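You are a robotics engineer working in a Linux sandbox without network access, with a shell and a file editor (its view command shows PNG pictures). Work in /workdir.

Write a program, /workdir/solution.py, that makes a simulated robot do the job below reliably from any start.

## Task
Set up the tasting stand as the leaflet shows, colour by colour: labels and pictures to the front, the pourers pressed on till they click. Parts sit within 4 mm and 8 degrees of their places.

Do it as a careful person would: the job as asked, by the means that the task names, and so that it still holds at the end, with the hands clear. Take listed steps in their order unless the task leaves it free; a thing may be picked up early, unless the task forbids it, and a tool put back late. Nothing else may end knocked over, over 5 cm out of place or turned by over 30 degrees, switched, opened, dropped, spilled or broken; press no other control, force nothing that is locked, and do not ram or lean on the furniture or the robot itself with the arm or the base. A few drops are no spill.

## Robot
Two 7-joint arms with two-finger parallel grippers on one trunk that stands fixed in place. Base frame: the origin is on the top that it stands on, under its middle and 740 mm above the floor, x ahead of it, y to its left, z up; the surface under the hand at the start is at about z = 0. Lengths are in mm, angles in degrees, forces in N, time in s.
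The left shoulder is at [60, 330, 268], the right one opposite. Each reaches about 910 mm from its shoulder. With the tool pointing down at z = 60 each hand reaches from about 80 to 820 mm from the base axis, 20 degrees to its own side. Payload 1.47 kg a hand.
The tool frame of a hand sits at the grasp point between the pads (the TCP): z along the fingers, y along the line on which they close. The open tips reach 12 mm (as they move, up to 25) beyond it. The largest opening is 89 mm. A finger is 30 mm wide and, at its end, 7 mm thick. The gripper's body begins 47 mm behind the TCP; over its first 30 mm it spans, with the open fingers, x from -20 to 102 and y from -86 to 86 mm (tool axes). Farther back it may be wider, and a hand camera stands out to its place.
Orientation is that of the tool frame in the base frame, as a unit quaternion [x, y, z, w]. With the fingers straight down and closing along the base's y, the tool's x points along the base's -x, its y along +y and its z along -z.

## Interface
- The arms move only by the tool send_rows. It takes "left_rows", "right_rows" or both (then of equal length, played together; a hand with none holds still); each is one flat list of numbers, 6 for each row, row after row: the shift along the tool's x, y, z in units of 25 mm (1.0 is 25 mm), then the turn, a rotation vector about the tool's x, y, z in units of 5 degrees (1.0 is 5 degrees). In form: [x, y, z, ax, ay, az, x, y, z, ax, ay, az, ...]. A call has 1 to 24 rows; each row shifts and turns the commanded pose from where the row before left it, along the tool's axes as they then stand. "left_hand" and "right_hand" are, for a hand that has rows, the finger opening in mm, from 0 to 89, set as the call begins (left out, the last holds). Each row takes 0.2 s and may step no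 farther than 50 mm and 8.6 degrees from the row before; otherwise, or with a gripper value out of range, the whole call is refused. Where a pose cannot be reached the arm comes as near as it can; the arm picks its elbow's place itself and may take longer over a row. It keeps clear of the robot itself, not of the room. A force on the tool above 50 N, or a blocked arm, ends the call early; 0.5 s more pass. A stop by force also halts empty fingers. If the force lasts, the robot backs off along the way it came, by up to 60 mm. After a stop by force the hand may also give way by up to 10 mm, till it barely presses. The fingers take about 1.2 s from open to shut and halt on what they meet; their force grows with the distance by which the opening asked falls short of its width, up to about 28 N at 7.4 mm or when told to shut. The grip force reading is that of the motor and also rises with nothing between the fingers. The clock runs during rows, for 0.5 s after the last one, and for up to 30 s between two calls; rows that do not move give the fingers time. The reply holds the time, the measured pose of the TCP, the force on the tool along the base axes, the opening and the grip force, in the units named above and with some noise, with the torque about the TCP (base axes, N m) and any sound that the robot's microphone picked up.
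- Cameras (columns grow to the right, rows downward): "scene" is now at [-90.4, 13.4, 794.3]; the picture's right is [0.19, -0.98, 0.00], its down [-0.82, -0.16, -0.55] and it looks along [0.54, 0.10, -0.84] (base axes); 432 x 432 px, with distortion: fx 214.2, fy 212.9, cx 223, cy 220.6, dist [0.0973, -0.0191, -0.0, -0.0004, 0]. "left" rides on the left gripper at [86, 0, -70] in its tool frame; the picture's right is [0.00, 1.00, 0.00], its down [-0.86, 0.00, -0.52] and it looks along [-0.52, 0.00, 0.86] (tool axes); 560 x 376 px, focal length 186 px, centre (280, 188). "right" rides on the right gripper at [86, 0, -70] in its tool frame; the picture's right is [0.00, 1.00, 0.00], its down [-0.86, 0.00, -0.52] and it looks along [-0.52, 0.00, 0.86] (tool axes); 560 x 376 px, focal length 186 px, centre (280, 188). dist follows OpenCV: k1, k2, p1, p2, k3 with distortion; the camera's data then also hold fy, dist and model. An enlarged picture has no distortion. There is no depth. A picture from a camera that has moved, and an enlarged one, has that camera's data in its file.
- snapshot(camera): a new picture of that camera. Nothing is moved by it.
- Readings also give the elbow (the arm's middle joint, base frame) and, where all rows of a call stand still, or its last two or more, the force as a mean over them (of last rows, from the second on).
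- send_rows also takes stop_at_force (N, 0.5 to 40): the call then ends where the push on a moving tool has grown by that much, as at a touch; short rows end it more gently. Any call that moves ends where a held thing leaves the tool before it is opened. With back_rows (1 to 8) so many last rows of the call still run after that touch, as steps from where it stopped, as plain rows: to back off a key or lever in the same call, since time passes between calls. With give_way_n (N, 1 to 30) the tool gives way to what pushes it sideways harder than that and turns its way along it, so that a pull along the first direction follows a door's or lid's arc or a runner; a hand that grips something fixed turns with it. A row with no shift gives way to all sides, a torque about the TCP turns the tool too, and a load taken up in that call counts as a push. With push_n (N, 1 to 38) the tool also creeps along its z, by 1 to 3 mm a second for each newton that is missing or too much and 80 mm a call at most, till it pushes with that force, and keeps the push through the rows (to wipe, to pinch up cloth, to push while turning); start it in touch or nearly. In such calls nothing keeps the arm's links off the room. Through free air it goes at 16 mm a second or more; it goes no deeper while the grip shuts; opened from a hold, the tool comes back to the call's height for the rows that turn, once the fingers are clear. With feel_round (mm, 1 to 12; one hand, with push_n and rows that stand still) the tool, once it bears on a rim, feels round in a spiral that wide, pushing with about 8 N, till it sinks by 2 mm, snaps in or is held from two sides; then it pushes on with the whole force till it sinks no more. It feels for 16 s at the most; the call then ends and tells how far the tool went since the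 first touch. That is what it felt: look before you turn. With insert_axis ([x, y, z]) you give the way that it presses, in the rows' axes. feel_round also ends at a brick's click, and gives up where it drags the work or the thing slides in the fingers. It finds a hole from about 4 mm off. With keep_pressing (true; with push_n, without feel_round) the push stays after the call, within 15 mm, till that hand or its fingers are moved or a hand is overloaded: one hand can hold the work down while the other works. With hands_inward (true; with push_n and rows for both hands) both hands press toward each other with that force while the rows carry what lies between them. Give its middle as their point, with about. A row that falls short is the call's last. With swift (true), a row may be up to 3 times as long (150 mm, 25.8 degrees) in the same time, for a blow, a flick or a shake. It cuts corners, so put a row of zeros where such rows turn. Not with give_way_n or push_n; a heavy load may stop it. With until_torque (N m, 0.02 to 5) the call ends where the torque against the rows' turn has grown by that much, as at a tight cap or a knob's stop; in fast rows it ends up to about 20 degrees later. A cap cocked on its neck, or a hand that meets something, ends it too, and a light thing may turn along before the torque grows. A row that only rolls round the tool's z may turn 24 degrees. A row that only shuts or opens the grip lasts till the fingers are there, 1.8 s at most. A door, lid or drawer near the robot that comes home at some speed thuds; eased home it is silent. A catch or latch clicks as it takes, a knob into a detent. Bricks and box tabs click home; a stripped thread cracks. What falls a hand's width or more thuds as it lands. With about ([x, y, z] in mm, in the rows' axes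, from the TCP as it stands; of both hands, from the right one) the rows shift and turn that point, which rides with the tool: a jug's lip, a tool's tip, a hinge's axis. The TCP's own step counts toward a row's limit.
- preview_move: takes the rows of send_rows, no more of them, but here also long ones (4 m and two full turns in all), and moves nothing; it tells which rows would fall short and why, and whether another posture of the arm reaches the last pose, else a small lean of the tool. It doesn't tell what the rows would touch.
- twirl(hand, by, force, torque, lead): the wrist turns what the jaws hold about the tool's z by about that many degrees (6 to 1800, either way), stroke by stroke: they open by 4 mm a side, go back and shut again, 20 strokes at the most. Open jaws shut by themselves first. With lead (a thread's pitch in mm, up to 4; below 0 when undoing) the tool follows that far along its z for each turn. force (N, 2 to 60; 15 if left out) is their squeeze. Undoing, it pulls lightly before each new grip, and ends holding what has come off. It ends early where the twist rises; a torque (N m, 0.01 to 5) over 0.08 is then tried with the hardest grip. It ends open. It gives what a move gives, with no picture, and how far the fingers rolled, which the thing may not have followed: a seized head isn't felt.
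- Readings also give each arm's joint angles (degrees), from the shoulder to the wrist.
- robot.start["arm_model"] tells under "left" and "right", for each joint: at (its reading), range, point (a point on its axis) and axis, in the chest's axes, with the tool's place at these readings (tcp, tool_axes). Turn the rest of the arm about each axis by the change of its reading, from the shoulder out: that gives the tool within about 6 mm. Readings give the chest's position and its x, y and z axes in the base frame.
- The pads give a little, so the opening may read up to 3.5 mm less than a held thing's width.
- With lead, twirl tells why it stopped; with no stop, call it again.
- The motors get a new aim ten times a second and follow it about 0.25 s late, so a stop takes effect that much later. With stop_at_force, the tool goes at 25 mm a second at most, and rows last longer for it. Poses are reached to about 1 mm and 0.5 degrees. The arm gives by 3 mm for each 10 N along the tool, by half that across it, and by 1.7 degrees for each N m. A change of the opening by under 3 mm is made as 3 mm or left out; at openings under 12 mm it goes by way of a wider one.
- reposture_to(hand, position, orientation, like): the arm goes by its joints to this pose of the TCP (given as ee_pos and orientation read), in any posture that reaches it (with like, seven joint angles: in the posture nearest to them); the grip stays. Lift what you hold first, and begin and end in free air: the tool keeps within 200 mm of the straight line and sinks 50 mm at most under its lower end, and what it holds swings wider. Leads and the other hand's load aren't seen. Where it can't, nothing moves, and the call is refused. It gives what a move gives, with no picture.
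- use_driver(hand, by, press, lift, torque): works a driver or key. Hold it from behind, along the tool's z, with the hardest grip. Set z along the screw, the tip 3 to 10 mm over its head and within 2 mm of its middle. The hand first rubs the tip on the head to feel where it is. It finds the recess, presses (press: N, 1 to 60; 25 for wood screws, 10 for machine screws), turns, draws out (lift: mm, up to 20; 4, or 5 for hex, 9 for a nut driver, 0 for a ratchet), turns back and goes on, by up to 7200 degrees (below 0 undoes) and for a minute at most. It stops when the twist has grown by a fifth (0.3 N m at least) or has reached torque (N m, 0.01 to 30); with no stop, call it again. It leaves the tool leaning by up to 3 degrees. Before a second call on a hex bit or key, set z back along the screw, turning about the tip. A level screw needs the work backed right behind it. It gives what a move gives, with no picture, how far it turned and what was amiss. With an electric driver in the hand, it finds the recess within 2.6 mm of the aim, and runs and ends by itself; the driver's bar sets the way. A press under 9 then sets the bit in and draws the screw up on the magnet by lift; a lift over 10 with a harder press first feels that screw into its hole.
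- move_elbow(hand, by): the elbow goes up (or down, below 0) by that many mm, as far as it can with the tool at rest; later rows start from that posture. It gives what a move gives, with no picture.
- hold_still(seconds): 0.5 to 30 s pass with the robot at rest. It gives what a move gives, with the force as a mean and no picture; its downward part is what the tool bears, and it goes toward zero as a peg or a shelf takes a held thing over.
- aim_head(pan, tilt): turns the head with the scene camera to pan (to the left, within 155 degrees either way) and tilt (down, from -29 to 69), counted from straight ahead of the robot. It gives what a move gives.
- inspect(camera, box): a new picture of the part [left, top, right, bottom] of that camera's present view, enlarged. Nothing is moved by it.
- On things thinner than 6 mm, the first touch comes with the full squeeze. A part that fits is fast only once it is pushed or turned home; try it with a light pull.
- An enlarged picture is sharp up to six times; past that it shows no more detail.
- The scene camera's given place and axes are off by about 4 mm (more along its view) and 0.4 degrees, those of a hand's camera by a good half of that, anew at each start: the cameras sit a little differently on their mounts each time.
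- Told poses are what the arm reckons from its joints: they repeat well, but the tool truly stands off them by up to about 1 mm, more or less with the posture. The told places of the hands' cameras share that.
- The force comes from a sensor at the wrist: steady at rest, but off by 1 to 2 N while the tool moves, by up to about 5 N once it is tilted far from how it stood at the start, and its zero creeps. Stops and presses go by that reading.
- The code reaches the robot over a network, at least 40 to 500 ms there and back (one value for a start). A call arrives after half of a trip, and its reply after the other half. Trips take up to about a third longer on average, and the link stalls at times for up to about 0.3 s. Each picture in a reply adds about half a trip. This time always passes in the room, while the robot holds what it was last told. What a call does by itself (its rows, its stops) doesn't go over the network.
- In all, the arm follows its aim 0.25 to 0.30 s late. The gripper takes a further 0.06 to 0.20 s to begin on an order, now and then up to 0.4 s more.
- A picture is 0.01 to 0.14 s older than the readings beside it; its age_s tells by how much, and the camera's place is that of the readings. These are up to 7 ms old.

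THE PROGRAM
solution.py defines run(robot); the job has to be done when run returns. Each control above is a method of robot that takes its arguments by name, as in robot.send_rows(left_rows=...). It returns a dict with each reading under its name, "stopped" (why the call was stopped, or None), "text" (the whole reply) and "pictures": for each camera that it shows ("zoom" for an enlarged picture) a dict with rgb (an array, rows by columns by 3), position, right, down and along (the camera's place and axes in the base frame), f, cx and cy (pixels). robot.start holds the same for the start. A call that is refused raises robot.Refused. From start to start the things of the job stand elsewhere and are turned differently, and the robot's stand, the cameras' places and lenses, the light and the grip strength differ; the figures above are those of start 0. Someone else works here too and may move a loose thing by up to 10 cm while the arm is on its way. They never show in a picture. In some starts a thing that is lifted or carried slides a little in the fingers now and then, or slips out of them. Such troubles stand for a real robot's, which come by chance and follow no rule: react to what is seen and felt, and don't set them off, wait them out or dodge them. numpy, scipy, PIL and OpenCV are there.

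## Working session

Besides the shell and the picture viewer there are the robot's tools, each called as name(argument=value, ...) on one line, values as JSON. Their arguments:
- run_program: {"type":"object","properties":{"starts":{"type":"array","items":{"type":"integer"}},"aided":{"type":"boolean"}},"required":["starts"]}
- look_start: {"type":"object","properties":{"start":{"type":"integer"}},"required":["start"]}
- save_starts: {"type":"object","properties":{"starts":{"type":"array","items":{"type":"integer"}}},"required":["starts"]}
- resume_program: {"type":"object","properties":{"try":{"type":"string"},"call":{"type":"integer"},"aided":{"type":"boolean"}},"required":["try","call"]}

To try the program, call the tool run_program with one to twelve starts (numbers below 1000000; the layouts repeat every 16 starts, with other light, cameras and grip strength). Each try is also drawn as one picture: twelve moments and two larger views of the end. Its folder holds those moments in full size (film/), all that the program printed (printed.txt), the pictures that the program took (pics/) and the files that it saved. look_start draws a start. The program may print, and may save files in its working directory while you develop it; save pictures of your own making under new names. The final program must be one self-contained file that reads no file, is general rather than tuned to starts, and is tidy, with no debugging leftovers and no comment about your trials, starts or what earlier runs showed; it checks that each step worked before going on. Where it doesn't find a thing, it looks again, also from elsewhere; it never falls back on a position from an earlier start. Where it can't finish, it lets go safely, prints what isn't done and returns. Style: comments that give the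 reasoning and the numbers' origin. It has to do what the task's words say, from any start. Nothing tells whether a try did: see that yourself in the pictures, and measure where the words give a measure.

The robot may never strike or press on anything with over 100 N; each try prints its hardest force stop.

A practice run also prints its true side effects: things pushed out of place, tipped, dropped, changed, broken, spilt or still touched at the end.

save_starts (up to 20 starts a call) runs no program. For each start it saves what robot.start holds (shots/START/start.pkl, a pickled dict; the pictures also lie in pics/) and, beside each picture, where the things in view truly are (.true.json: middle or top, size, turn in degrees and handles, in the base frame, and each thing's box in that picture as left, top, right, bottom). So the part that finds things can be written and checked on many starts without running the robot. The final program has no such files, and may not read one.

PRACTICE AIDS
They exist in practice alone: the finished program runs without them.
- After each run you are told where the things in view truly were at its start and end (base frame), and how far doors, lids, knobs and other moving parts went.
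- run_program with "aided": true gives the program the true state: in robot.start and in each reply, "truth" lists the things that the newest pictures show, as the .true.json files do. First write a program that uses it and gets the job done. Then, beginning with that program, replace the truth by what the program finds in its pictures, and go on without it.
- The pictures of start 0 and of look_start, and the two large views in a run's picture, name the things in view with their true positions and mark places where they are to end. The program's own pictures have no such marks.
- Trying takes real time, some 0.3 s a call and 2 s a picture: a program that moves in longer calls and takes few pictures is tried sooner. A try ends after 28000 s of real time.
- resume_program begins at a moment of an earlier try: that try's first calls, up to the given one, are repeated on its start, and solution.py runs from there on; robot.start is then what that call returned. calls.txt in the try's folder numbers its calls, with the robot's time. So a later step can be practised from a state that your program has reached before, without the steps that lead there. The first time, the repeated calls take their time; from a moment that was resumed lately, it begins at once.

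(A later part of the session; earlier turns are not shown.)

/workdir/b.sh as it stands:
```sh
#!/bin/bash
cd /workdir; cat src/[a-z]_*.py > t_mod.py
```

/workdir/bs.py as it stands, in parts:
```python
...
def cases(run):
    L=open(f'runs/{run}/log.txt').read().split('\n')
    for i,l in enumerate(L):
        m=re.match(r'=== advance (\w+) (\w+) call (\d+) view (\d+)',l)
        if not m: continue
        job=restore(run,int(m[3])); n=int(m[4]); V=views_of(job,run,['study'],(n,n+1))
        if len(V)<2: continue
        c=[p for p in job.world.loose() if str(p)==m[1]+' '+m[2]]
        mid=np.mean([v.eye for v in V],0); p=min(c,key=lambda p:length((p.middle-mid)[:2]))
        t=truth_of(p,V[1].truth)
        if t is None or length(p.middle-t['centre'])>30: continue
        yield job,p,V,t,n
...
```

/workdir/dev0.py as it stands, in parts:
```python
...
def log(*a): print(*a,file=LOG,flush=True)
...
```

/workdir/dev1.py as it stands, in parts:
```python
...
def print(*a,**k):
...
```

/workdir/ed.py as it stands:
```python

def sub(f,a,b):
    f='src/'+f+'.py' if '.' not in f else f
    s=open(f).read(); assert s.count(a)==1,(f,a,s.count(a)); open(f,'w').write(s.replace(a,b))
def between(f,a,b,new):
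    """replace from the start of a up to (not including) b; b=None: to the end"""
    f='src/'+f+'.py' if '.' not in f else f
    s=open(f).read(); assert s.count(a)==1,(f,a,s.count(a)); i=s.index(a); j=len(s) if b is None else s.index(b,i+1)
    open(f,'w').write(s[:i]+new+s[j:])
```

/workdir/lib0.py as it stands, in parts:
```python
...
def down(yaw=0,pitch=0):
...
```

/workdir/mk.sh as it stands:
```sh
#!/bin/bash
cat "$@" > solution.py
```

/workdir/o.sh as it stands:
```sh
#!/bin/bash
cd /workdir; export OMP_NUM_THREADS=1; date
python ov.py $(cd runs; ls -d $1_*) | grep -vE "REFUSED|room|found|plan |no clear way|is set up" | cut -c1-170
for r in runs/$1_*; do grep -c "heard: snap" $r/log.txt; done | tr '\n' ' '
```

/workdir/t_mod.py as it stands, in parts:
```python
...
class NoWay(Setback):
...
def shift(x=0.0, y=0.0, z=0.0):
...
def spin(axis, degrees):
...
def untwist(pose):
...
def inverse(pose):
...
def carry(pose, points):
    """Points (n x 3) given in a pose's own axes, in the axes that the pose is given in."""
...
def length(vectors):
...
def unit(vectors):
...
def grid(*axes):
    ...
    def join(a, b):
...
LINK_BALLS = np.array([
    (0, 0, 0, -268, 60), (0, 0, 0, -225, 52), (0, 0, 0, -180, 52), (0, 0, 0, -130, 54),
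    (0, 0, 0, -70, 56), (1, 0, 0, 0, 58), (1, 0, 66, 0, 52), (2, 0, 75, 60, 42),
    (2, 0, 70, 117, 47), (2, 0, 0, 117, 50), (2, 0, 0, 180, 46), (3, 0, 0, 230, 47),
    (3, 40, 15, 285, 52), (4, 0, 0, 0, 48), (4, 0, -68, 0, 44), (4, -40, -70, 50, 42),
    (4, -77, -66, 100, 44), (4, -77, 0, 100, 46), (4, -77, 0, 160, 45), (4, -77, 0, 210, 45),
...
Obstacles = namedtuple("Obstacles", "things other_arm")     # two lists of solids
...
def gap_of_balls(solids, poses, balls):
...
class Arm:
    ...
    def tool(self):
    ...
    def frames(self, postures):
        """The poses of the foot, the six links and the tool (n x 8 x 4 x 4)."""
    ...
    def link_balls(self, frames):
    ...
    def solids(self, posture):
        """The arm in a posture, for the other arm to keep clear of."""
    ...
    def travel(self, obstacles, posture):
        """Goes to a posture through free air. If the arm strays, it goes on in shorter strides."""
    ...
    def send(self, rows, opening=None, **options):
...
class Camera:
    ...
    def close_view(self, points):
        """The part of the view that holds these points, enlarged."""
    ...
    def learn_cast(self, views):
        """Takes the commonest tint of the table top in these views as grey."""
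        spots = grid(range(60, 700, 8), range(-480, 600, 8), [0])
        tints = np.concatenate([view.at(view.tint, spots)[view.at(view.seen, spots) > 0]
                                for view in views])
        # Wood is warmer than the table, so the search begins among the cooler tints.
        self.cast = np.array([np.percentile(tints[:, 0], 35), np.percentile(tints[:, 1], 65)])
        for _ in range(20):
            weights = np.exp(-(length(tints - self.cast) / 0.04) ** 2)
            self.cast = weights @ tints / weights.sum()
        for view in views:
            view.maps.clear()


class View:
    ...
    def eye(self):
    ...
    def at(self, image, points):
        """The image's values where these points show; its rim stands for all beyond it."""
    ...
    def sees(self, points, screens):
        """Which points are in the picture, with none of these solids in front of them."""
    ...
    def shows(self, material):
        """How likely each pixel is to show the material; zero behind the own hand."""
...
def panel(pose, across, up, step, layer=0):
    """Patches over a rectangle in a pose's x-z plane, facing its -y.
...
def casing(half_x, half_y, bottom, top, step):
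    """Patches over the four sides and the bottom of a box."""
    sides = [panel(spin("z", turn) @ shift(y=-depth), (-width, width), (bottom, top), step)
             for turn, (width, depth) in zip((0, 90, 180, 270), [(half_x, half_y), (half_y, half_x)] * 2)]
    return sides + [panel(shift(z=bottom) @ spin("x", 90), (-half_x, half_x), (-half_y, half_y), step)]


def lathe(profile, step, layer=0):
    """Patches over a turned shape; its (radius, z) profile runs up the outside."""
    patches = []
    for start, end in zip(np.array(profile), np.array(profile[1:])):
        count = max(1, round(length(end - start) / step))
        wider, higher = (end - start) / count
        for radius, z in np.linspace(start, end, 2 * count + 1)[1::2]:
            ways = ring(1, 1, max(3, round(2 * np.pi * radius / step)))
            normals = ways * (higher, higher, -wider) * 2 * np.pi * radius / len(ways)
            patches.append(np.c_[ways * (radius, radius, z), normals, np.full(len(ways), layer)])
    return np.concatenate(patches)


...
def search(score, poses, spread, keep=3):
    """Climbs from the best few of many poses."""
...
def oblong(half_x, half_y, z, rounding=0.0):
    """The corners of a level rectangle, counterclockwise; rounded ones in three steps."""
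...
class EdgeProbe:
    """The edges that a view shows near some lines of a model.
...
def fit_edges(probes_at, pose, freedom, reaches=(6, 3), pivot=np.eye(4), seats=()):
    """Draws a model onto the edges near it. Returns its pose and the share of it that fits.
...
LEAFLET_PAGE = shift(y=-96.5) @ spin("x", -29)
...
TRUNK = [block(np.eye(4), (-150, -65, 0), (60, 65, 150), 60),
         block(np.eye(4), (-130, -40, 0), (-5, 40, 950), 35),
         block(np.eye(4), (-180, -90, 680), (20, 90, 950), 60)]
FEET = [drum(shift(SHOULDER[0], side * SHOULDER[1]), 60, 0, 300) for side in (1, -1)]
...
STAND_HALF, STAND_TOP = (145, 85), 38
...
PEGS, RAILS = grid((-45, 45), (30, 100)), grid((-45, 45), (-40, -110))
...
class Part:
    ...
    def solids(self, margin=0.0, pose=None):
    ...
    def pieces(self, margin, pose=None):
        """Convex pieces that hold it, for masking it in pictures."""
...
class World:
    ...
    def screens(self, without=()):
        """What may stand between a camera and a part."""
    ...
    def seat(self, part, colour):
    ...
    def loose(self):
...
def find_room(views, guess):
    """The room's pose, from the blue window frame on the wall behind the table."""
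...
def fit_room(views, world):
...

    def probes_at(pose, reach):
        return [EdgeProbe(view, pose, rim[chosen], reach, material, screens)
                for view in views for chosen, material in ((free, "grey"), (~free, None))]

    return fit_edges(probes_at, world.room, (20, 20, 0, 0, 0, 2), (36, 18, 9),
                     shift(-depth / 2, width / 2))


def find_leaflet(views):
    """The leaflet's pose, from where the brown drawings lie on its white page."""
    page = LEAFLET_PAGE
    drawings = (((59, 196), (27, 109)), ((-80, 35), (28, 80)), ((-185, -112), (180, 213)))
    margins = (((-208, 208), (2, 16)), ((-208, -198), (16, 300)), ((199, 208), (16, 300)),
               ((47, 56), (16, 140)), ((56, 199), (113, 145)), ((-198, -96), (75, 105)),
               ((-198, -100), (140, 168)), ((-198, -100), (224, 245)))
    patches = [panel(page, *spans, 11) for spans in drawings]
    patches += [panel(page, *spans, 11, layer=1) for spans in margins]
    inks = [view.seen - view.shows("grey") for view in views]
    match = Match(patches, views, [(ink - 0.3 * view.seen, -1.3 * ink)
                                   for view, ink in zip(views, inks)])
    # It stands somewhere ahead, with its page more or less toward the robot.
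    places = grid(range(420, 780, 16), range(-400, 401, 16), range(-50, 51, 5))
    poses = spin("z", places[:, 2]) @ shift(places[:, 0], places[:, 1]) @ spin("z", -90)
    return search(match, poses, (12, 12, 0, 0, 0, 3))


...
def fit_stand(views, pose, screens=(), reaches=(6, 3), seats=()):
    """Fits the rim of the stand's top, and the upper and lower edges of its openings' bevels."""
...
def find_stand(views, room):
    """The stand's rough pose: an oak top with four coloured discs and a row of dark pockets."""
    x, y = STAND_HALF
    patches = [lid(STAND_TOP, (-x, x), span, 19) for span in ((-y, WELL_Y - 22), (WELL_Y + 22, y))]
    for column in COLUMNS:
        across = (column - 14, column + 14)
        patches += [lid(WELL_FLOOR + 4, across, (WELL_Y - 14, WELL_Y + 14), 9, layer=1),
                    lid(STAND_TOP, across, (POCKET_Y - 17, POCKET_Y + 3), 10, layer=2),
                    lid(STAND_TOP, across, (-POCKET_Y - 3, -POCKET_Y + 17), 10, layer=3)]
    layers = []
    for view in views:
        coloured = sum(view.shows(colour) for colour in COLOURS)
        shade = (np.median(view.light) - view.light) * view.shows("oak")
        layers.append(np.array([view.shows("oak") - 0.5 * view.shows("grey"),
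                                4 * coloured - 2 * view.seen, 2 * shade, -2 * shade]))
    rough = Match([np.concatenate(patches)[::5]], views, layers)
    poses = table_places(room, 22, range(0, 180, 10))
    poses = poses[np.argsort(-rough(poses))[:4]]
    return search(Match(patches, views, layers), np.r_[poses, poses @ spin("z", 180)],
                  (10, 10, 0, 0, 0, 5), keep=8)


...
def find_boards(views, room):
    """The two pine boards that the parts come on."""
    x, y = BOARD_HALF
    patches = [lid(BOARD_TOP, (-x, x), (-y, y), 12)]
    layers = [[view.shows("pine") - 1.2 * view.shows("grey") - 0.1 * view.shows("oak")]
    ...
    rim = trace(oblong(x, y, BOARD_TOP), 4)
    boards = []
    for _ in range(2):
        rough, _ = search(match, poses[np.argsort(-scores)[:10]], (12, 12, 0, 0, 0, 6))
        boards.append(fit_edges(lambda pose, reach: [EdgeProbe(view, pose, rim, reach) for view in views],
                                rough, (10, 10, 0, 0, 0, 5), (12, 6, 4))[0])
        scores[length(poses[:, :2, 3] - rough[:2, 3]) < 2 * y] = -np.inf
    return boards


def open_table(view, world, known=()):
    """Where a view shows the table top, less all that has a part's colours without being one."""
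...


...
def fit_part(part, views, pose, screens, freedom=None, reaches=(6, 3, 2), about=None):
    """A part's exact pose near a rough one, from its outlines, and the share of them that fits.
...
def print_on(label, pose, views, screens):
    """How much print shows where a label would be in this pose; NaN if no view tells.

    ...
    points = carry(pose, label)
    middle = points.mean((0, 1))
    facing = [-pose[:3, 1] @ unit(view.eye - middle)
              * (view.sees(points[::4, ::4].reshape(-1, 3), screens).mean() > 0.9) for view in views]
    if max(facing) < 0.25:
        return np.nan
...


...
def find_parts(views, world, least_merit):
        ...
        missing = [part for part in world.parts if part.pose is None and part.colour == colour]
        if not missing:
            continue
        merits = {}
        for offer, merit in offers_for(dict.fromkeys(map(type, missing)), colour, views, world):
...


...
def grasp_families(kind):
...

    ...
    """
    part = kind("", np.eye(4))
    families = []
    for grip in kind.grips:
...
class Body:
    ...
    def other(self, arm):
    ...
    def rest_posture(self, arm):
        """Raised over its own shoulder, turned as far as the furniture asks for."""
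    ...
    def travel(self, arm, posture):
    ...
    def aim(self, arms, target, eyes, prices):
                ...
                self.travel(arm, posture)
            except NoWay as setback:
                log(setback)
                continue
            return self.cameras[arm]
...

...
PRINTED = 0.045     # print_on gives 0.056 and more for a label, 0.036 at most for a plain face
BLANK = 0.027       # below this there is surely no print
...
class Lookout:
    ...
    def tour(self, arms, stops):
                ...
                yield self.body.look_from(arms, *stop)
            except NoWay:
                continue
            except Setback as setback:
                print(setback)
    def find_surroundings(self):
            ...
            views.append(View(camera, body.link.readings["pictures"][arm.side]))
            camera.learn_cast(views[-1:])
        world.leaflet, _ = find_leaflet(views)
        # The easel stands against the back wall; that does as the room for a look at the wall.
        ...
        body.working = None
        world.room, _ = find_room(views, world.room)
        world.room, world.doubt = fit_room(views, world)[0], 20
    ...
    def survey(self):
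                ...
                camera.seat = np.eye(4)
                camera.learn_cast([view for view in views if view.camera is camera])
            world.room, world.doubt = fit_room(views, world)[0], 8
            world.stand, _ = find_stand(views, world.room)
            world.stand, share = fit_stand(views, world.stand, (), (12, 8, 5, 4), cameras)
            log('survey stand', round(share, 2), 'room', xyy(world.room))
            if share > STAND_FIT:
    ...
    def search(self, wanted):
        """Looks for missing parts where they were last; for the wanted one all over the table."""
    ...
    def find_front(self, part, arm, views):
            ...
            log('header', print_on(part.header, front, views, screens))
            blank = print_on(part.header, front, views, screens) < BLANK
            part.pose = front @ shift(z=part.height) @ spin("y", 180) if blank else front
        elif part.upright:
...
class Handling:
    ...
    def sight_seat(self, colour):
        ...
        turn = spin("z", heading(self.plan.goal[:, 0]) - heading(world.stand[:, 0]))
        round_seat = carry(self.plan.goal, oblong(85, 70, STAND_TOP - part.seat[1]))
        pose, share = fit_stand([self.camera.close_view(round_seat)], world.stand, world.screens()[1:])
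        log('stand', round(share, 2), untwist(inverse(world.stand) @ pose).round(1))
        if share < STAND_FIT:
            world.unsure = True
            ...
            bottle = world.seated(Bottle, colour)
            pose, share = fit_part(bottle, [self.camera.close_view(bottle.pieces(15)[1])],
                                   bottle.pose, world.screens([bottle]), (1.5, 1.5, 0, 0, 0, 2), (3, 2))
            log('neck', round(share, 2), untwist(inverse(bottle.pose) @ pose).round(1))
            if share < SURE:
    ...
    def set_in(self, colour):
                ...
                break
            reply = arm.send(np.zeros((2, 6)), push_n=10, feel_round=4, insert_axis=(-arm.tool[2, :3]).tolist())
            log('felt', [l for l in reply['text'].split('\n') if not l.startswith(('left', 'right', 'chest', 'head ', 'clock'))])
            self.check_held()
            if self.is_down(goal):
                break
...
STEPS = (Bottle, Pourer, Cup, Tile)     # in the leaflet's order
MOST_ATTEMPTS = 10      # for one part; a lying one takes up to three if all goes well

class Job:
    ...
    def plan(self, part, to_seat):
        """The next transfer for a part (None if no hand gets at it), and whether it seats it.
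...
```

resume_program(try="031_start17", call=483, aided=true)

```text
start 17: the program ran to its end; ended at 1841 s after 648 calls; force stops 0; side effects: none; picture: runs/033_start17/film.png
truly, at the start (base frame, mm): tasting stand middle [323.0, -91.0, 19.0], turned -63.0 degrees; yellow sample bottle middle [327.0, 279.0, 72.0], turned -77.0 degrees; yellow liqueur cup middle [253.0, 199.0, 34.0], turned 174.0 degrees; yellow picture tile middle [304.0, -454.0, 30.0], turned -69.0 degrees; orange sample bottle middle [382.0, 416.0, 18.0], turned 102.0 degrees; orange liqueur cup middle [219.0, 118.0, 34.0], turned -98.0 degrees; orange picture tile middle [338.0, -346.0, 30.0], turned -69.0 degrees; green sample bottle middle [354.0, 164.0, 72.0], turned -126.0 degrees; green liqueur cup middle [259.0, 263.0, 34.0], turned -77.0 degrees; green picture tile middle [272.0, -370.0, 30.0], turned -69.0 degrees; blue sample bottle middle [410.0, 235.0, 72.0], turned -177.0 degrees; blue liqueur cup middle [169.0, 245.0, 34.0], turned -167.0 degrees; blue picture tile middle [369.0, -430.0, 30.0], turned -69.0 degrees; black pourer middle [469.0, -296.0, 36.0], turned -69.0 degrees; black pourer middle [500.0, -380.0, 36.0], turned -69.0 degrees; black pourer middle [403.0, -321.0, 36.0], turned -69.0 degrees
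truly, at the end (base frame, mm): tasting stand middle [323.0, -91.0, 19.0], turned -63.0 degrees; yellow sample bottle middle [323.0, 27.0, 77.0], turned -64.0 degrees; yellow liqueur cup middle [269.0, 0.0, 55.0], turned 8.0 degrees; yellow picture tile middle [218.0, -29.0, 47.0], turned -63.0 degrees; orange sample bottle middle [356.0, -37.0, 77.0], turned -63.0 degrees; orange liqueur cup middle [301.0, -64.0, 55.0], turned -63.0 degrees; orange picture tile middle [250.0, -89.0, 47.0], turned -62.0 degrees; green sample bottle middle [388.0, -97.0, 77.0], turned -63.0 degrees; green liqueur cup middle [335.0, -126.0, 55.0], turned 47.0 degrees; green picture tile middle [282.0, -153.0, 47.0], turned -63.0 degrees; blue sample bottle middle [420.0, -160.0, 77.0], turned -63.0 degrees; blue liqueur cup middle [366.0, -185.0, 55.0], turned 75.0 degrees; blue picture tile middle [314.0, -215.0, 47.0], turned -63.0 degrees; black pourer middle [356.0, -37.0, 153.0], turned -42.0 degrees; black pourer middle [323.0, 27.0, 153.0], turned 155.0 degrees; black pourer middle [420.0, -160.0, 153.0], turned 39.0 degrees
the yellow tile was laid down for the test
the orange tile was laid down for the test
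the green tile was laid down for the test
the blue tile was laid down for the test
undone []
```

```bash
cd /workdir && grep -E "=== advance|  plan|  studied|^prints|^header|BACK" runs/033_start17/log.txt | sed 's/np.float64//g; s/ \+/ /g; s/((.*//' | cut -c1-120 | sed -n '/=== advance/,$p' | tr '\n' ' ' | sed 's/=== advance/\n/g; s/studied err//g; s/ \+/ /g' | cut -c1-230; tail -22 runs/033_start17/log.txt | grep -E "view|inspect"
```

```text
 blue tile call 751 view 33 cpu 18 prints [0.009 nan] [ 1. -0.1 -0.5] tilt 90/90 yaw -53/-53 plan right cost 4.9 w 48 open 66 tilt 90 tcp [ -0. -21. 14.] goal [118. 112. 4.] lean 90 
 yellow tile call 772 view 38 cpu 20 prints [0.069 nan] header 0.015683541 [ 0.3 -0.7 -0.8] tilt 88/90 yaw -30/-30 plan right cost 7.6 w 48 open 66 tilt 30 tcp [ -0. -21. 32.] goal [ 457. -522. 0.] lean 0 
 yellow tile call 795 view 43 cpu 22 prints [0.015 0.073] header 0.09141911 [-0.3 0.3 -0.6] tilt 0/0 yaw 180/180 plan right cost 1.4 w 9 open 27 tilt 0 tcp [ 0. -0. 48.] goal [218. -27. 26.] lean 0 
 orange tile call 817 view 50 cpu 24 prints [0.058 nan] header 0.06381608 [ 0.7 0. -0.8] tilt 90/90 yaw -120/-120 plan right cost 3.6 w 42 open 60 tilt 90 tcp [-10. -23. 21.] goal [ 542. -487. 4.] lean 90 
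 orange tile call 838 view 55 cpu 25 prints [0.045 nan] [ 0. -0. -1.1] tilt 88/90 yaw -30/-30 plan right cost 3.8 w 42 open 60 tilt 90 tcp [-10. -23. 21.] goal [ 422. -525. 4.] lean 90 
 orange tile call 857 view 60 cpu 27 prints [0.02 nan] [ 0.5 -0.7 -0.6] tilt 89/90 yaw -90/-90 plan right cost 7.9 w 48 open 66 tilt 30 tcp [ -0. -21. 32.] goal [ 553. -469. 0.] lean 0 
 orange tile call 881 view 65 cpu 28 prints [0.071 0.015] header 0.017891001 [ 0.7 -0.1 -0.1] tilt 179/180 yaw -91/-90 plan right cost 3.4 w 9 open 27 tilt 135 tcp [-6. 0. 8.] goal [ 517. -472. 24.] lean 90 
 orange tile call 903 view 70 cpu 30 prints [0.076 0.011] header 0.08330543 [0.5 0.4 0.1] tilt 89/90 yaw -55/87 plan right cost 3.4 w 9 open 27 tilt 60 tcp [-7. 0. 27.] goal [ 527. -490. 0.] lean 0 
 orange tile call 924 view 75 cpu 31 prints [0.074 0.011] header 0.08215924 [ 0.5 -0.4 -0.1] tilt 0/0 yaw -30/-30 plan right cost 1.2 w 9 open 27 tilt 0 tcp [ 0. -0. 48.] goal [250. -89. 26.] lean 0 
 green tile call 948 view 82 cpu 33 prints [0.004 0.087] header 0.004134597 [-0.3 -0. 0.2] tilt 90/90 yaw -172/163 plan left cost 3.6 w 9 open 27 tilt 45 tcp [-12. 0. 32.] goal [ 48. -156. 0.] lean 0 
 green tile call 977 view 87 cpu 36 prints [0.077 0.007] header 0.052664038 [ 0.3 -0.4 -0. ] tilt 0/0 yaw -150/-150 plan left cost 1.8 w 9 open 27 tilt 16 tcp [-3. 0. 49.] goal [ 283. -152. 26.] lean 0 
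 blue tile call 1002 view 94 cpu 38 prints [0.023 nan] [ 0.1 0.5 -0.6] tilt 90/90 yaw -90/-90 plan left cost 8.8 w 48 open 66 tilt 30 tcp [ -0. -21. 32.] goal [139. 112. 0.] lean 0 
 blue tile call 1042 view 99 cpu 40 prints [0.011 0.062] header 0.016930234 [-0.3 0.5 -0.1] tilt 179/180 yaw 90/90 plan left cost 4.7 w 9 open 27 tilt 135 tcp [-10. 0. 11.] goal [245. 184. 33.] lean 90 
 blue tile call 1065 view 104 cpu 42 prints [0.075 0.005] header 0.07926607 [-0.4 -0.4 -0.2] tilt 90/90 yaw 48/67 plan left cost 4.1 w 9 open 27 tilt 60 tcp [-7. 0. 27.] goal [ 132. -121. 0.] lean 0 
 blue tile call 1089 view 109 cpu 45 prints [0.009 0.066] header 0.08703512 [0.1 0.1 0. ] tilt 0/0 yaw -90/-90 plan left cost 1.4 w 9 open 27 tilt 0 tcp [ 0. -0. 48.] goal [ 314. -214. 26.] lean 0 
inspect yellow tile 0.9
inspect orange bottle 0.65
inspect black pourer 0.69
inspect orange cup 0.8
inspect orange tile 0.93
view 117 inspect 
inspect green bottle 0.67
inspect black pourer 0.7
inspect green cup 0.82
inspect green tile 0.92
inspect blue bottle 0.71
inspect black pourer 0.7
inspect blue cup 0.81
inspect blue tile 0.88
```

```bash
cd /workdir && cat > /tmp/e.py <<'EOF'
import sys,re,glob; sys.path.insert(0,'/workdir')
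from ed import *
sub('g_body','''            except NoWay as setback:
                log(setback)
''','''            except NoWay:
                log('no clear way')
''')
sub('i_hand','''            reply = arm.send(np.zeros((2, 6)), push_n=10, feel_round=4, insert_axis=(-arm.tool[2, :3]).tolist())
            log('felt', [l for l in reply['text'].split('\\n') if not l.startswith(('left', 'right', 'chest', 'head ', 'clock'))])
''','''            downward = (-arm.tool[2, :3]).tolist()
            arm.send(np.zeros((2, 6)), push_n=10, feel_round=4, insert_axis=downward)
            log('felt', [l for l in arm.link.readings['text'].split('\\n') if not l.startswith(('left', 'right', 'chest', 'head ', 'clock'))])
''')
sub('h_look','''            blank = print_on(part.header, front, views, screens) < BLANK
''','''            blank = print_on(part.header, front, views, screens) < (BLANK + PRINTED) / 2
''')
sub('j_job','''MOST_ATTEMPTS = 10      # for one part; a lying one takes up to three if all goes well''','''MOST_ATTEMPTS = 12      # for one part; a tile that lies on its face takes five if all goes well''')
for f in glob.glob('/workdir/src/*.py'):
    L=open(f).read().split('\n')
    L=[l+'  #DEV' if re.search(r'(?<![\w.])log\(|\.debug',l) and not l.endswith('#DEV') else l for l in L]
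    open(f,'w').write('\n'.join(L))
EOF
python /tmp/e.py; cat > fin.sh <<'EOF'
#!/bin/bash
cd /workdir; ./b.sh; grep -v '#DEV$' t_mod.py | sed -e :a -e '/^\n*$/{$d;N;ba' -e '}' > final.py
EOF
chmod +x fin.sh; ./fin.sh; grep -c DEV t_mod.py; awk 'length>100{print FILENAME": "FNR": "$0}' final.py; python -m pyflakes final.py 2>&1 | head; python -m pycodestyle --version; grep -n -B3 "^# ----" final.py | grep -v "^--$" | cut -c1-60
```

```text
22
final.py: 606:         links = arm.link_balls(arm.frames([arm.joints]))[0, :, None] + LINK_BALLS[:, 4:, None] * ball
final.py: 689:              for turn, (width, depth) in zip((0, 90, 180, 270), [(half_x, half_y), (half_y, half_x)] * 2)]
final.py: 690:     return sides + [panel(shift(z=bottom) @ spin("x", 90), (-half_x, half_x), (-half_y, half_y), step)]
final.py: 847:             within, beyond = (view.at(view.shows(material), probes + way * aside) for way in (-1, 1))
final.py: 1096:     header = grid(range(-10, 11), [-4.5], range(31, 41)).reshape(21, -1, 3)    # blank if upside down
final.py: 1221:     pose, score = search(lambda poses: match(poses @ inverse(middle)), poses, (15, 20, 0, 0, 0, 1.5))
final.py: 1333:         boards.append(fit_edges(lambda pose, reach: [EdgeProbe(view, pose, rim, reach) for view in views],
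final.py: 1343:     decoys = [*map(corners, TRUNK), carry(world.leaflet @ LEAFLET_PAGE, grid((-205, 205), [0], (18, 305))),
final.py: 1491:               * (view.sees(points[::4, ::4].reshape(-1, 3), screens).mean() > 0.9) for view in views]
final.py: 1614:                 good &= gap_of_balls(part.solids(), grip.frames[0] @ tools, hand_balls(opening)) > gap
final.py: 1637:     return sum(4 * max(1 - length(untwist(inverse(pick) @ tool)) / 45, 0) for pick in part.bad_picks)
final.py: 1653:     return np.where(gaps > 0.8, 4 * (1 - gaps / 9).clip(0) ** 2 + 0.2 * (1 - gaps / 30).clip(0), np.inf)
final.py: 1724:     reaches = np.abs(np.array([length(spots - foot[:3, 3] * (1, 1, 0)) for foot, _, _ in FEET]) - 470)
final.py: 1801:         arm.travel(Obstacles(self.world.solids(), other.solids(other.joints)), self.rest_posture(arm))
final.py: 1958:         tiles = np.reshape([part.middle for part in world.loose() if isinstance(part, Tile)], (-1, 3))
final.py: 1984:                 pose, share = fit_stand(on_stand, find_stand(views, world.room)[0], (), (12, 8, 5, 3))
final.py: 2242:         pose, share = fit_stand([self.camera.close_view(round_seat)], world.stand, world.screens()[1:])
final.py: 2251:                                    bottle.pose, world.screens([bottle]), (1.5, 1.5, 0, 0, 0, 2), (3, 2))
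python3.13: No module named pyflakes
31-    """A move could not be planned, so it was not begun."
32-
33-
34:# -------------------------------------------------------
133-    return np.concatenate(nearest).reshape(points.shape[
134-
135-
136:# ------------------------------------------------------
477-        return self.send([np.zeros(6)], opening)
478-
479-
480:# ------------------------------------------------------
893-    return pose, np.average(fitting, weights=1 / (np.rep
894-
895-
896:# ------------------------------------------------------
1197-        self.stand = pose
1198-
1199-
1200:# -----------------------------------------------------
1575-               key=lambda chosen: sum(merits[offer] - F
1576-
1577-
1578:# -----------------------------------------------------
1767-    return plan_transfer(body, part, goals, prices, bud
1768-
1769-
1770:# -----------------------------------------------------
1862-        return self.aim(arms, target, eyes, prices)
1863-
1864-
1865:# -----------------------------------------------------
2086-        return merit > GOOD_FIT
2087-
2088-
2089:# -----------------------------------------------------
2313-        print(self.part.lose("had to be let go"))
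2314-
2315-
2316:# -----------------------------------------------------
python3.13: No module named pycodestyle
```

```bash
cd /workdir && cat > /tmp/e.py <<'EOF'
import sys; sys.path.insert(0,'/workdir')
from ed import *
sub('c_view','''        links = arm.link_balls(arm.frames([arm.joints]))[0, :, None] + LINK_BALLS[:, 4:, None] * ball
''','''        middles = arm.link_balls(arm.frames([arm.joints]))[0]
        links = middles[:, None] + LINK_BALLS[:, 4:, None] * ball
''')
between('c_view','''    sides = [panel(spin("z", turn) @ shift(y=-depth)''','''def lathe(''','''    sizes = [(half_x, half_y), (half_y, half_x)] * 2
    sides = [panel(spin("z", turn) @ shift(y=-depth), (-width, width), (bottom, top), step)
             for turn, (width, depth) in zip((0, 90, 180, 270), sizes)]
    underside = shift(z=bottom) @ spin("x", 90)
    return sides + [panel(underside, (-half_x, half_x), (-half_y, half_y), step)]


''')
sub('c_view','''            within, beyond = (view.at(view.shows(material), probes + way * aside) for way in (-1, 1))
''','''            within, beyond = view.at(view.shows(material), [probes - aside, probes + aside])
''')
sub('d_world','''    header = grid(range(-10, 11), [-4.5], range(31, 41)).reshape(21, -1, 3)    # blank if upside down
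''','''    # The picture sits high on the face, so this strip is blank if the tile is upside down.
    header = grid(range(-10, 11), [-4.5], range(31, 41)).reshape(21, -1, 3)
''')
sub('e_find','''    pose, score = search(lambda poses: match(poses @ inverse(middle)), poses, (15, 20, 0, 0, 0, 1.5))
    return pose @ inverse(middle), score
''','''    pose, _ = search(lambda poses: match(poses @ inverse(middle)), poses, (15, 20, 0, 0, 0, 1.5))
    return pose @ inverse(middle)
''')
sub('h_look','''world.room, _ = find_room(views, world.room)''','''world.room = find_room(views, world.room)''')
sub('e_find','''    return search(match, poses, (12, 12, 0, 0, 0, 3))
''','''    return search(match, poses, (12, 12, 0, 0, 0, 3))[0]
''')
sub('h_look','''world.leaflet, _ = find_leaflet(views)''','''world.leaflet = find_leaflet(views)''')
sub('e_find','''                  (10, 10, 0, 0, 0, 5), keep=8)
''','''                  (10, 10, 0, 0, 0, 5), keep=8)[0]
''')
sub('h_look','''            world.stand, _ = find_stand(views, world.room)
            world.stand, share = fit_stand(views, world.stand, (), (12, 8, 5, 4), cameras)
''','''            rough = find_stand(views, world.room)
            world.stand, share = fit_stand(views, rough, (), (12, 8, 5, 4), cameras)
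''')
sub('h_look','''                pose, share = fit_stand(on_stand, find_stand(views, world.room)[0], (), (12, 8, 5, 3))
''','''                pose, share = fit_stand(on_stand, find_stand(views, world.room), (), (12, 8, 5, 3))
''')
sub('e_find','''    boards = []
    for _ in range(2):
        rough, _ = search(match, poses[np.argsort(-scores)[:10]], (12, 12, 0, 0, 0, 6))
        boards.append(fit_edges(lambda pose, reach: [EdgeProbe(view, pose, rim, reach) for view in views],
                                rough, (10, 10, 0, 0, 0, 5), (12, 6, 4))[0])
''','''
    def probes_at(pose, reach):
        return [EdgeProbe(view, pose, rim, reach) for view in views]

    boards = []
    for _ in range(2):
        rough, _ = search(match, poses[np.argsort(-scores)[:10]], (12, 12, 0, 0, 0, 6))
        boards.append(fit_edges(probes_at, rough, (10, 10, 0, 0, 0, 5), (12, 6, 4))[0])
''')
sub('e_find','''    decoys = [*map(corners, TRUNK), carry(world.leaflet @ LEAFLET_PAGE, grid((-205, 205), [0], (18, 305))),
''','''    decoys = [*map(corners, TRUNK),
              carry(world.leaflet @ LEAFLET_PAGE, grid((-205, 205), [0], (18, 305))),
''')
sub('e_find','''    middle = points.mean((0, 1))
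    facing = [-pose[:3, 1] @ unit(view.eye - middle)
              * (view.sees(points[::4, ::4].reshape(-1, 3), screens).mean() > 0.9) for view in views]
''','''    middle, samples = points.mean((0, 1)), points[::4, ::4].reshape(-1, 3)
    facing = [-pose[:3, 1] @ unit(view.eye - middle) * (view.sees(samples, screens).mean() > 0.9)
              for view in views]
''')
sub('f_plan','''    part = kind("", np.eye(4))
    families = []''','''    solids = kind("", np.eye(4)).solids()
    families = []''')
sub('f_plan','''gap_of_balls(part.solids(), grip.frames[0] @ tools,''','''gap_of_balls(solids, grip.frames[0] @ tools,''')
sub('f_plan','''    return sum(4 * max(1 - length(untwist(inverse(pick) @ tool)) / 45, 0) for pick in part.bad_picks)
''','''    return sum(4 * max(1 - length(untwist(inverse(pick) @ tool)) / 45, 0)
               for pick in part.bad_picks)
''')
sub('f_plan','''    return np.where(gaps > 0.8, 4 * (1 - gaps / 9).clip(0) ** 2 + 0.2 * (1 - gaps / 30).clip(0), np.inf)
''','''    prices = 4 * (1 - gaps / 9).clip(0) ** 2 + 0.2 * (1 - gaps / 30).clip(0)
    return np.where(gaps > 0.8, prices, np.inf)
''')
sub('f_plan','''    reaches = np.abs(np.array([length(spots - foot[:3, 3] * (1, 1, 0)) for foot, _, _ in FEET]) - 470)
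    prices = (3 * (1 - gaps / 95).clip(0) ** 2 + (reaches.min(0) / 200) ** 2
''','''    reaches = np.array([length(spots - foot[:3, 3] * (1, 1, 0)) for foot, _, _ in FEET])
    prices = (3 * (1 - gaps / 95).clip(0) ** 2 + (np.abs(reaches - 470).min(0) / 200) ** 2
''')
sub('g_body','''        arm.travel(Obstacles(self.world.solids(), other.solids(other.joints)), self.rest_posture(arm))
''','''        obstacles = Obstacles(self.world.solids(), other.solids(other.joints))
        arm.travel(obstacles, self.rest_posture(arm))
''')
sub('h_look','''        tiles = np.reshape([part.middle for part in world.loose() if isinstance(part, Tile)], (-1, 3))
        racks = np.array([board @ spin("z", turn) for board in world.boards for turn in (0, 180)])
        off_rails = length(carry(inverse(racks), tiles)[..., :2] - RAILS.mean(0)).sum(1)
        world.rack, world.surveyed = racks[off_rails.argmin()], True
''','''        world.rack, world.surveyed = find_rack(world), True
''')
sub('e_find','''def open_table(view''','''def find_rack(world):
    """Which board is the rack, and which way round: the one that has its rails at the tiles."""
    tiles = np.reshape([part.middle for part in world.loose() if isinstance(part, Tile)], (-1, 3))
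    racks = np.array([board @ spin("z", turn) for board in world.boards for turn in (0, 180)])
    return racks[length(carry(inverse(racks), tiles)[..., :2] - RAILS.mean(0)).sum(1).argmin()]


def open_table(view''')
sub('i_hand','''        round_seat = carry(self.plan.goal, oblong(85, 70, STAND_TOP - part.seat[1]))
        pose, share = fit_stand([self.camera.close_view(round_seat)], world.stand, world.screens()[1:])
''','''        round_seat = carry(self.plan.goal, oblong(85, 70, STAND_TOP - part.seat[1]))
        view = self.camera.close_view(round_seat)
        pose, share = fit_stand([view], world.stand, world.screens()[1:])
''')
sub('i_hand','''            pose, share = fit_part(bottle, [self.camera.close_view(bottle.pieces(15)[1])],
                                   bottle.pose, world.screens([bottle]), (1.5, 1.5, 0, 0, 0, 2), (3, 2))
''','''            neck = self.camera.close_view(bottle.pieces(15)[1])
            pose, share = fit_part(bottle, [neck], bottle.pose, world.screens([bottle]),
                                   (1.5, 1.5, 0, 0, 0, 2), (3, 2))
''')
# guards for a look that brought too few pictures
sub('e_find','''        if not missing:
            continue
        merits = {}''','''        if not missing or len(views) < 2:       # one view doesn't tell how far off a thing is
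            continue
        merits = {}''')
sub('c_view','''        """Takes the commonest tint of the table top in these views as grey."""
''','''        """Takes the commonest tint of the table top, in those views that are its own, as grey."""
        views = [view for view in views if view.camera is self]
        if not views:
            return
''')
sub('h_look','''            camera.learn_cast(views[-1:])''','''            camera.learn_cast(views)''')
sub('h_look','''camera.learn_cast([view for view in views if view.camera is camera])''','''camera.learn_cast(views)''')
EOF
python /tmp/e.py; ./fin.sh; awk 'length>100{print FILENAME": "FNR": "$0}' final.py; cat > /tmp/unused.py <<'EOF'
import ast,collections,re
s=open('/workdir/final.py').read(); t=ast.parse(s)
loads=collections.Counter(n.id for n in ast.walk(t) if isinstance(n,ast.Name) and isinstance(n.ctx,ast.Load))
attrs=collections.Counter(n.attr for n in ast.walk(t) if isinstance(n,ast.Attribute) and isinstance(n.ctx,ast.Load))
for n in ast.walk(t):
    if isinstance(n,(ast.FunctionDef,ast.ClassDef)) and not loads[n.name] and not attrs[n.name] and not n.name.startswith('__'): print('def',n.name)
    if isinstance(n,ast.Attribute) and isinstance(n.ctx,ast.Store) and not attrs[n.attr]: print('attr',n.attr)
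    if isinstance(n,ast.Name) and isinstance(n.ctx,ast.Store) and not loads[n.id] and not attrs[n.id] and n.id!='_': print('name',n.id)
    if isinstance(n,ast.FunctionDef):
        l={m.id for m in ast.walk(n) if isinstance(m,ast.Name) and isinstance(m.ctx,ast.Load)}
        st={m.id for m in ast.walk(n) if isinstance(m,ast.Name) and isinstance(m.ctx,ast.Store)}|{a.arg for a in n.args.args}
        if st-l-{'_','self'}: print('local',n.name,st-l-{'_','self'})
    if isinstance(n,(ast.Import,ast.ImportFrom)):
        for a in n.names:
            if not loads[a.asname or a.name]: print('import',a.name)
EOF
python /tmp/unused.py; grep -niE "trial|start [0-9]|earlier|debug|truth|run [0-9]" final.py; ./mk.sh t_mod.py dev0.py dev1.py
```

```text
def run
```

run_program(starts=[28,29,31,19], aided=true)

```text
start 28: the program ran to its end; ended at 1220 s after 728 calls; force stops 0; side effects: none; picture: runs/034_start28/film.png
truly, at the start (base frame, mm): tasting stand middle [324.0, 76.0, 19.0], turned -70.0 degrees; yellow sample bottle middle [435.0, 430.0, 72.0], turned 178.0 degrees; yellow liqueur cup middle [380.0, 356.0, 34.0], turned 126.0 degrees; yellow picture tile middle [214.0, -245.0, 30.0], turned -95.0 degrees; orange sample bottle middle [515.0, 423.0, 72.0], turned -92.0 degrees; orange liqueur cup middle [222.0, 267.0, 18.0], turned 128.0 degrees; orange picture tile middle [292.0, -162.0, 30.0], turned -95.0 degrees; green sample bottle middle [403.0, 206.0, 18.0], turned -93.0 degrees; green liqueur cup middle [400.0, 520.0, 18.0], turned 166.0 degrees; green picture tile middle [222.0, -156.0, 30.0], turned -95.0 degrees; blue sample bottle middle [445.0, 559.0, 18.0], turned 95.0 degrees; blue liqueur cup middle [306.0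, 451.0, 34.0], turned -29.0 degrees; blue picture tile middle [284.0, -252.0, 30.0], turned -95.0 degrees; black pourer middle [431.0, -174.0, 36.0], turned -95.0 degrees; black pourer middle [423.0, -264.0, 36.0], turned -95.0 degrees; black pourer middle [362.0, -168.0, 36.0], turned -95.0 degrees
truly, at the end (base frame, mm): tasting stand middle [324.0, 76.0, 19.0], turned -71.0 degrees; yellow sample bottle middle [341.0, 191.0, 77.0], turned -71.0 degrees; yellow liqueur cup middle [283.0, 172.0, 55.0], turned -156.0 degrees; yellow picture tile middle [228.0, 153.0, 47.0], turned -71.0 degrees; orange sample bottle middle [363.0, 127.0, 77.0], turned -72.0 degrees; orange liqueur cup middle [307.0, 107.0, 55.0], turned -27.0 degrees; orange picture tile middle [251.0, 86.0, 47.0], turned -71.0 degrees; green sample bottle middle [386.0, 61.0, 77.0], turned -70.0 degrees; green liqueur cup middle [330.0, 41.0, 55.0], turned 103.0 degrees; green picture tile middle [274.0, 23.0, 47.0], turned -71.0 degrees; blue sample bottle middle [410.0, -6.0, 77.0], turned -71.0 degrees; blue liqueur cup middle [353.0, -26.0, 55.0], turned 162.0 degrees; blue picture tile middle [298.0, -45.0, 47.0], turned -70.0 degrees; black pourer middle [410.0, -6.0, 153.0], turned 156.0 degrees; black pourer middle [386.0, 61.0, 153.0], turned -110.0 degrees; black pourer middle [363.0, 127.0, 153.0], turned -135.0 degrees
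the left arm does not follow its way
The tasting stand is set up.

start 29: the program ran to its end; ended at 1327 s after 745 calls; force stops 0; side effects: none; picture: runs/034_start29/film.png
truly, at the start (base frame, mm): tasting stand middle [320.0, 105.0, 19.0], turned 103.0 degrees; yellow liqueur cup middle [363.0, 570.0, 18.0], turned -149.0 degrees; yellow picture tile middle [218.0, -271.0, 30.0], turned -74.0 degrees; orange sample bottle middle [526.0, 446.0, 18.0], turned -97.0 degrees; orange liqueur cup middle [278.0, 334.0, 34.0], turned -17.0 degrees; orange picture tile middle [261.0, -166.0, 30.0], turned -74.0 degrees; green liqueur cup middle [386.0, 365.0, 34.0], turned 22.0 degrees; green picture tile middle [194.0, -184.0, 30.0], turned -74.0 degrees; blue sample bottle middle [248.0, 395.0, 72.0], turned 138.0 degrees; blue picture tile middle [286.0, -252.0, 30.0], turned -74.0 degrees; black pourer middle [396.0, -128.0, 36.0], turned -74.0 degrees; black pourer middle [420.0, -215.0, 36.0], turned -74.0 degrees; black pourer middle [329.0, -147.0, 36.0], turned -74.0 degrees; black pourer middle [353.0, -233.0, 36.0], turned -74.0 degrees; leaflet middle [551.0, 60.0, 133.0], turned -81.0 degrees; pourer board middle [312.0, -198.0, 10.0], turned -74.0 degrees
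truly, at the end (base frame, mm): tasting stand middle [320.0, 105.0, 19.0], turned 103.0 degrees; yellow sample bottle middle [292.0, -10.0, 77.0], turned 103.0 degrees; yellow liqueur cup middle [350.0, 2.0, 55.0], turned -56.0 degrees; yellow picture tile middle [405.0, 16.0, 47.0], turned 103.0 degrees; orange sample bottle middle [276.0, 58.0, 77.0], turned 103.0 degrees; orange liqueur cup middle [334.0, 73.0, 55.0], turned 112.0 degrees; orange picture tile middle [391.0, 84.0, 47.0], turned 103.0 degrees; green sample bottle middle [260.0, 126.0, 77.0], turned 99.0 degrees; green liqueur cup middle [319.0, 140.0, 55.0], turned 131.0 degrees; green picture tile middle [375.0, 153.0, 47.0], turned 103.0 degrees; blue sample bottle middle [244.0, 196.0, 77.0], turned 103.0 degrees; blue liqueur cup middle [303.0, 209.0, 55.0], turned 159.0 degrees; blue picture tile middle [359.0, 222.0, 47.0], turned 103.0 degrees; black pourer middle [276.0, 58.0, 153.0], turned -11.0 degrees; black pourer middle [244.0, 196.0, 153.0], turned -7.0 degrees; black pourer middle [292.0, -10.0, 153.0], turned -159.0 degrees
the blue bottle has slipped out of the fingers
the orange bottle has slipped out of the fingers
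The tasting stand is set up.

start 31: the program ran to its end; ended at 1062 s after 675 calls; force stops 0; side effects: none; picture: runs/034_start31/film.png
truly, at the start (base frame, mm): tasting stand middle [358.0, 118.0, 19.0], turned -88.0 degrees; yellow sample bottle middle [434.0, 448.0, 72.0], turned 118.0 degrees; yellow liqueur cup middle [346.0, 367.0, 34.0], turned -88.0 degrees; yellow picture tile middle [241.0, -199.0, 30.0], turned -85.0 degrees; orange sample bottle middle [410.0, 276.0, 53.0], turned -90.0 degrees; orange picture tile middle [303.0, -103.0, 30.0], turned -85.0 degrees; green sample bottle middle [448.0, 589.0, 18.0], turned -174.0 degrees; green picture tile middle [234.0, -109.0, 30.0], turned -85.0 degrees; blue sample bottle middle [614.0, 368.0, 18.0], turned -3.0 degrees; blue picture tile middle [311.0, -193.0, 30.0], turned -85.0 degrees; black pourer middle [443.0, -91.0, 36.0], turned -85.0 degrees; black pourer middle [451.0, -181.0, 36.0], turned -85.0 degrees; black pourer middle [373.0, -97.0, 36.0], turned -85.0 degrees; black pourer middle [381.0, -187.0, 36.0], turned -85.0 degrees; leaflet middle [619.0, 99.0, 133.0], turned -86.0 degrees; pourer board middle [347.0, -144.0, 10.0], turned -85.0 degrees
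truly, at the end (base frame, mm): tasting stand middle [358.0, 118.0, 19.0], turned -88.0 degrees; yellow sample bottle middle [407.0, 225.0, 77.0], turned -89.0 degrees; yellow liqueur cup middle [348.0, 223.0, 55.0], turned 158.0 degrees; yellow picture tile middle [289.0, 221.0, 47.0], turned -88.0 degrees; orange sample bottle middle [409.0, 154.0, 77.0], turned -88.0 degrees; orange liqueur cup middle [351.0, 153.0, 55.0], turned -1.0 degrees; orange picture tile middle [292.0, 151.0, 47.0], turned -88.0 degrees; green sample bottle middle [413.0, 86.0, 77.0], turned -89.0 degrees; green liqueur cup middle [353.0, 83.0, 55.0], turned 123.0 degrees; green picture tile middle [294.0, 82.0, 47.0], turned -88.0 degrees; blue sample bottle middle [415.0, 14.0, 77.0], turned -88.0 degrees; blue liqueur cup middle [354.0, 13.0, 55.0], turned -116.0 degrees; blue picture tile middle [297.0, 11.0, 47.0], turned -88.0 degrees; black pourer middle [413.0, 86.0, 153.0], turned -175.0 degrees; black pourer middle [407.0, 225.0, 153.0], turned 120.0 degrees; black pourer middle [415.0, 14.0, 153.0], turned 49.0 degrees
the blue bottle has been moved
The tasting stand is set up.

start 19: the program ran to its end; ended at 1149 s after 758 calls; force stops 0; side effects: none; picture: runs/034_start19/film.png
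truly, at the start (base frame, mm): tasting stand middle [336.0, 45.0, 19.0], turned -78.0 degrees; yellow sample bottle middle [356.0, 526.0, 18.0], turned 175.0 degrees; yellow liqueur cup middle [362.0, 361.0, 34.0], turned -147.0 degrees; yellow picture tile middle [216.0, -267.0, 30.0], turned -108.0 degrees; orange sample bottle middle [563.0, 417.0, 72.0], turned 33.0 degrees; orange liqueur cup middle [241.0, 337.0, 18.0], turned 85.0 degrees; orange picture tile middle [311.0, -203.0, 30.0], turned -108.0 degrees; green sample bottle middle [468.0, 304.0, 72.0], turned -91.0 degrees; green liqueur cup middle [396.0, 431.0, 34.0], turned -88.0 degrees; green picture tile middle [245.0, -181.0, 30.0], turned -108.0 degrees; blue sample bottle middle [665.0, 271.0, 18.0], turned 169.0 degrees; blue liqueur cup middle [342.0, 263.0, 34.0], turned 11.0 degrees; blue picture tile middle [283.0, -289.0, 30.0], turned -108.0 degrees; black pourer middle [444.0, -248.0, 36.0], turned -108.0 degrees; black pourer middle [415.0, -333.0, 36.0], turned -108.0 degrees; black pourer middle [398.0, -238.0, 23.0], turned 45.0 degrees
truly, at the end (base frame, mm): tasting stand middle [336.0, 45.0, 19.0], turned -78.0 degrees; yellow sample bottle middle [368.0, 159.0, 77.0], turned -79.0 degrees; yellow liqueur cup middle [309.0, 147.0, 55.0], turned 108.0 degrees; yellow picture tile middle [252.0, 134.0, 47.0], turned -78.0 degrees; orange sample bottle middle [382.0, 91.0, 77.0], turned -78.0 degrees; orange liqueur cup middle [323.0, 78.0, 55.0], turned -133.0 degrees; orange picture tile middle [266.0, 65.0, 47.0], turned -78.0 degrees; green sample bottle middle [398.0, 22.0, 77.0], turned -79.0 degrees; green liqueur cup middle [337.0, 10.0, 55.0], turned 3.0 degrees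; green picture tile middle [281.0, -4.0, 47.0], turned -78.0 degrees; blue sample bottle middle [410.0, -46.0, 77.0], turned -79.0 degrees; blue liqueur cup middle [352.0, -58.0, 55.0], turned 129.0 degrees; blue picture tile middle [295.0, -71.0, 47.0], turned -78.0 degrees; black pourer middle [368.0, 159.0, 153.0], turned -164.0 degrees; black pourer middle [398.0, 22.0, 153.0], turned -126.0 degrees; black pourer middle [410.0, -46.0, 153.0], turned 137.0 degrees
the yellow bottle was not between the fingers
The tasting stand is set up.
```

```bash
cd /workdir && ./o.sh 034
```

```text
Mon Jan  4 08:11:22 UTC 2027
## 034_start19
orange bottle call 124 view 20 cpu 126
    gone [(0.14,'orange bottle'),(0.34,'green cup'),(0.37,'green bottle')] 4
yellow bottle call 167 view 34 cpu 134
    PRINT the yellow bottle was not between the fingers
blue bottle call 201 view 41 cpu 141
blue bottle call 236 view 46 cpu 144
black pourer call 459 view 101 cpu 180
blue tile call 727 view 172 cpu 223
  min: -F -28 -26 study 0.57 0.57 hover 0.55 0.61 stand 0.73 0.74 -short -1.9 -1.8 placed 0.67 0.68 inspect 0.61 0.61 neck 0.62 0.64 header 0.056 0.085
## 034_start28
green bottle call 140 view 20 cpu 133
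    161 228.1 w 37.2 26.4 [23,0,-4,144,-8,38,67] dq 22 STRAY [ 1. 0. 18. 143. -8. 38. 67.] 
    162 229.6 w 36.8 26.6 [22,0,-4,144,-4,34,49] dq 29 STRAY [ -7. 0. 25. 144. -4. 34. 49.] 
    164 232.4 w 36.8 25.7 [22,0,-4,145,3,26,13] dq 29 STRAY [ -7. 0. 25. 145. 3. 26. 14.] 
    167 236.1 w 36.8 26.2 [21,0,-4,146,6,24,0] dq 22 STRAY [ -0. 0. 18. 146. 5. 24. 0.] 
    168 237.6 w 36.8 26.2 [21,0,-4,146,6,22,-4] dq 29 STRAY [ -8. 0. 25. 146. 6. 23. -4.] 
    171 243.4 w 36.8 26.0 [-19,-1,39,140,-13,48,89] dq 26 STRAY [-45. -1. 64. 140. -11. 47. 88.] 
    172 245.2 w 36.8 26.0 [-18,0,39,139,-16,53,118] dq 48 STRAY [-66. 0. 87. 139. -16. 53. 118.] 
     held err [-0.1 -3.5 0.9] tilt 79/90 yaw -123/-1
    PRINT the left arm does not follow its way
green bottle call 178 view 25 cpu 138
black pourer call 389 view 80 cpu 166
    felt
orange cup call 561 view 121 cpu 189
green tile call 673 view 152 cpu 199
    felt
blue tile call 696 view 160 cpu 201
  min: -F -29 -28 study 0.58 0.6 hover 0.61 0.63 -short -10.9 -9.4 stand 0.72 0.77 placed 0.67 0.69 inspect 0.58 0.6 neck 0.57 0.63 header 0.056 0.081
## 034_start29
blue bottle call 154 view 35 cpu 124
    180 292.2 stopped in row 7 (left hand): the held thing left the tool; the commanded pose is now the measured one
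    PRINT the blue bottle has slipped out of the fingers
orange bottle call 238 view 48 cpu 134
orange bottle call 264 view 53 cpu 139
    277 449.0 stopped in row 8 (left hand): the held thing left the tool; the commanded pose is now the measured one
    PRINT the orange bottle has slipped out of the fingers
orange bottle call 330 view 68 cpu 150
    felt
     held err [0.9 0. 2.2] tilt 0/1 yaw 104/104
    felt
    felt
black pourer call 378 view 87 cpu 161
    felt
black pourer call 460 view 104 cpu 170
    felt
yellow cup call 609 view 144 cpu 208
blue tile call 716 view 176 cpu 218
  min: -F -28 -27 study 0.55 0.56 hover 0.61 0.64 stand 0.71 0.78 -short -22.7 -11.9 placed 0.66 0.68 inspect 0.55 0.58 neck 0.6 0.65 header 0.056 0.083
## 034_start31
green bottle call 202 view 44 cpu 161
     held err [0.3 1.1 2.4] tilt 0/0 yaw -88/-88
    felt
blue bottle call 234 view 52 cpu 165
    gone [(0.0,'blue bottle')] 1
    PRINT the blue bottle has been moved
blue bottle call 287 view 63 cpu 176
     held err [ 0.2 0.5 -3.4] tilt 0/0 yaw 0/180
blue tile call 645 view 163 cpu 236
  min: -F -29 -27 study 0.58 0.62 hover 0.55 0.62 -short -22.4 -5.2 stand 0.74 0.77 placed 0.64 0.71 inspect 0.62 0.62 neck 0.62 0.65 header 0.06 0.085
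4 4 4 4 
```

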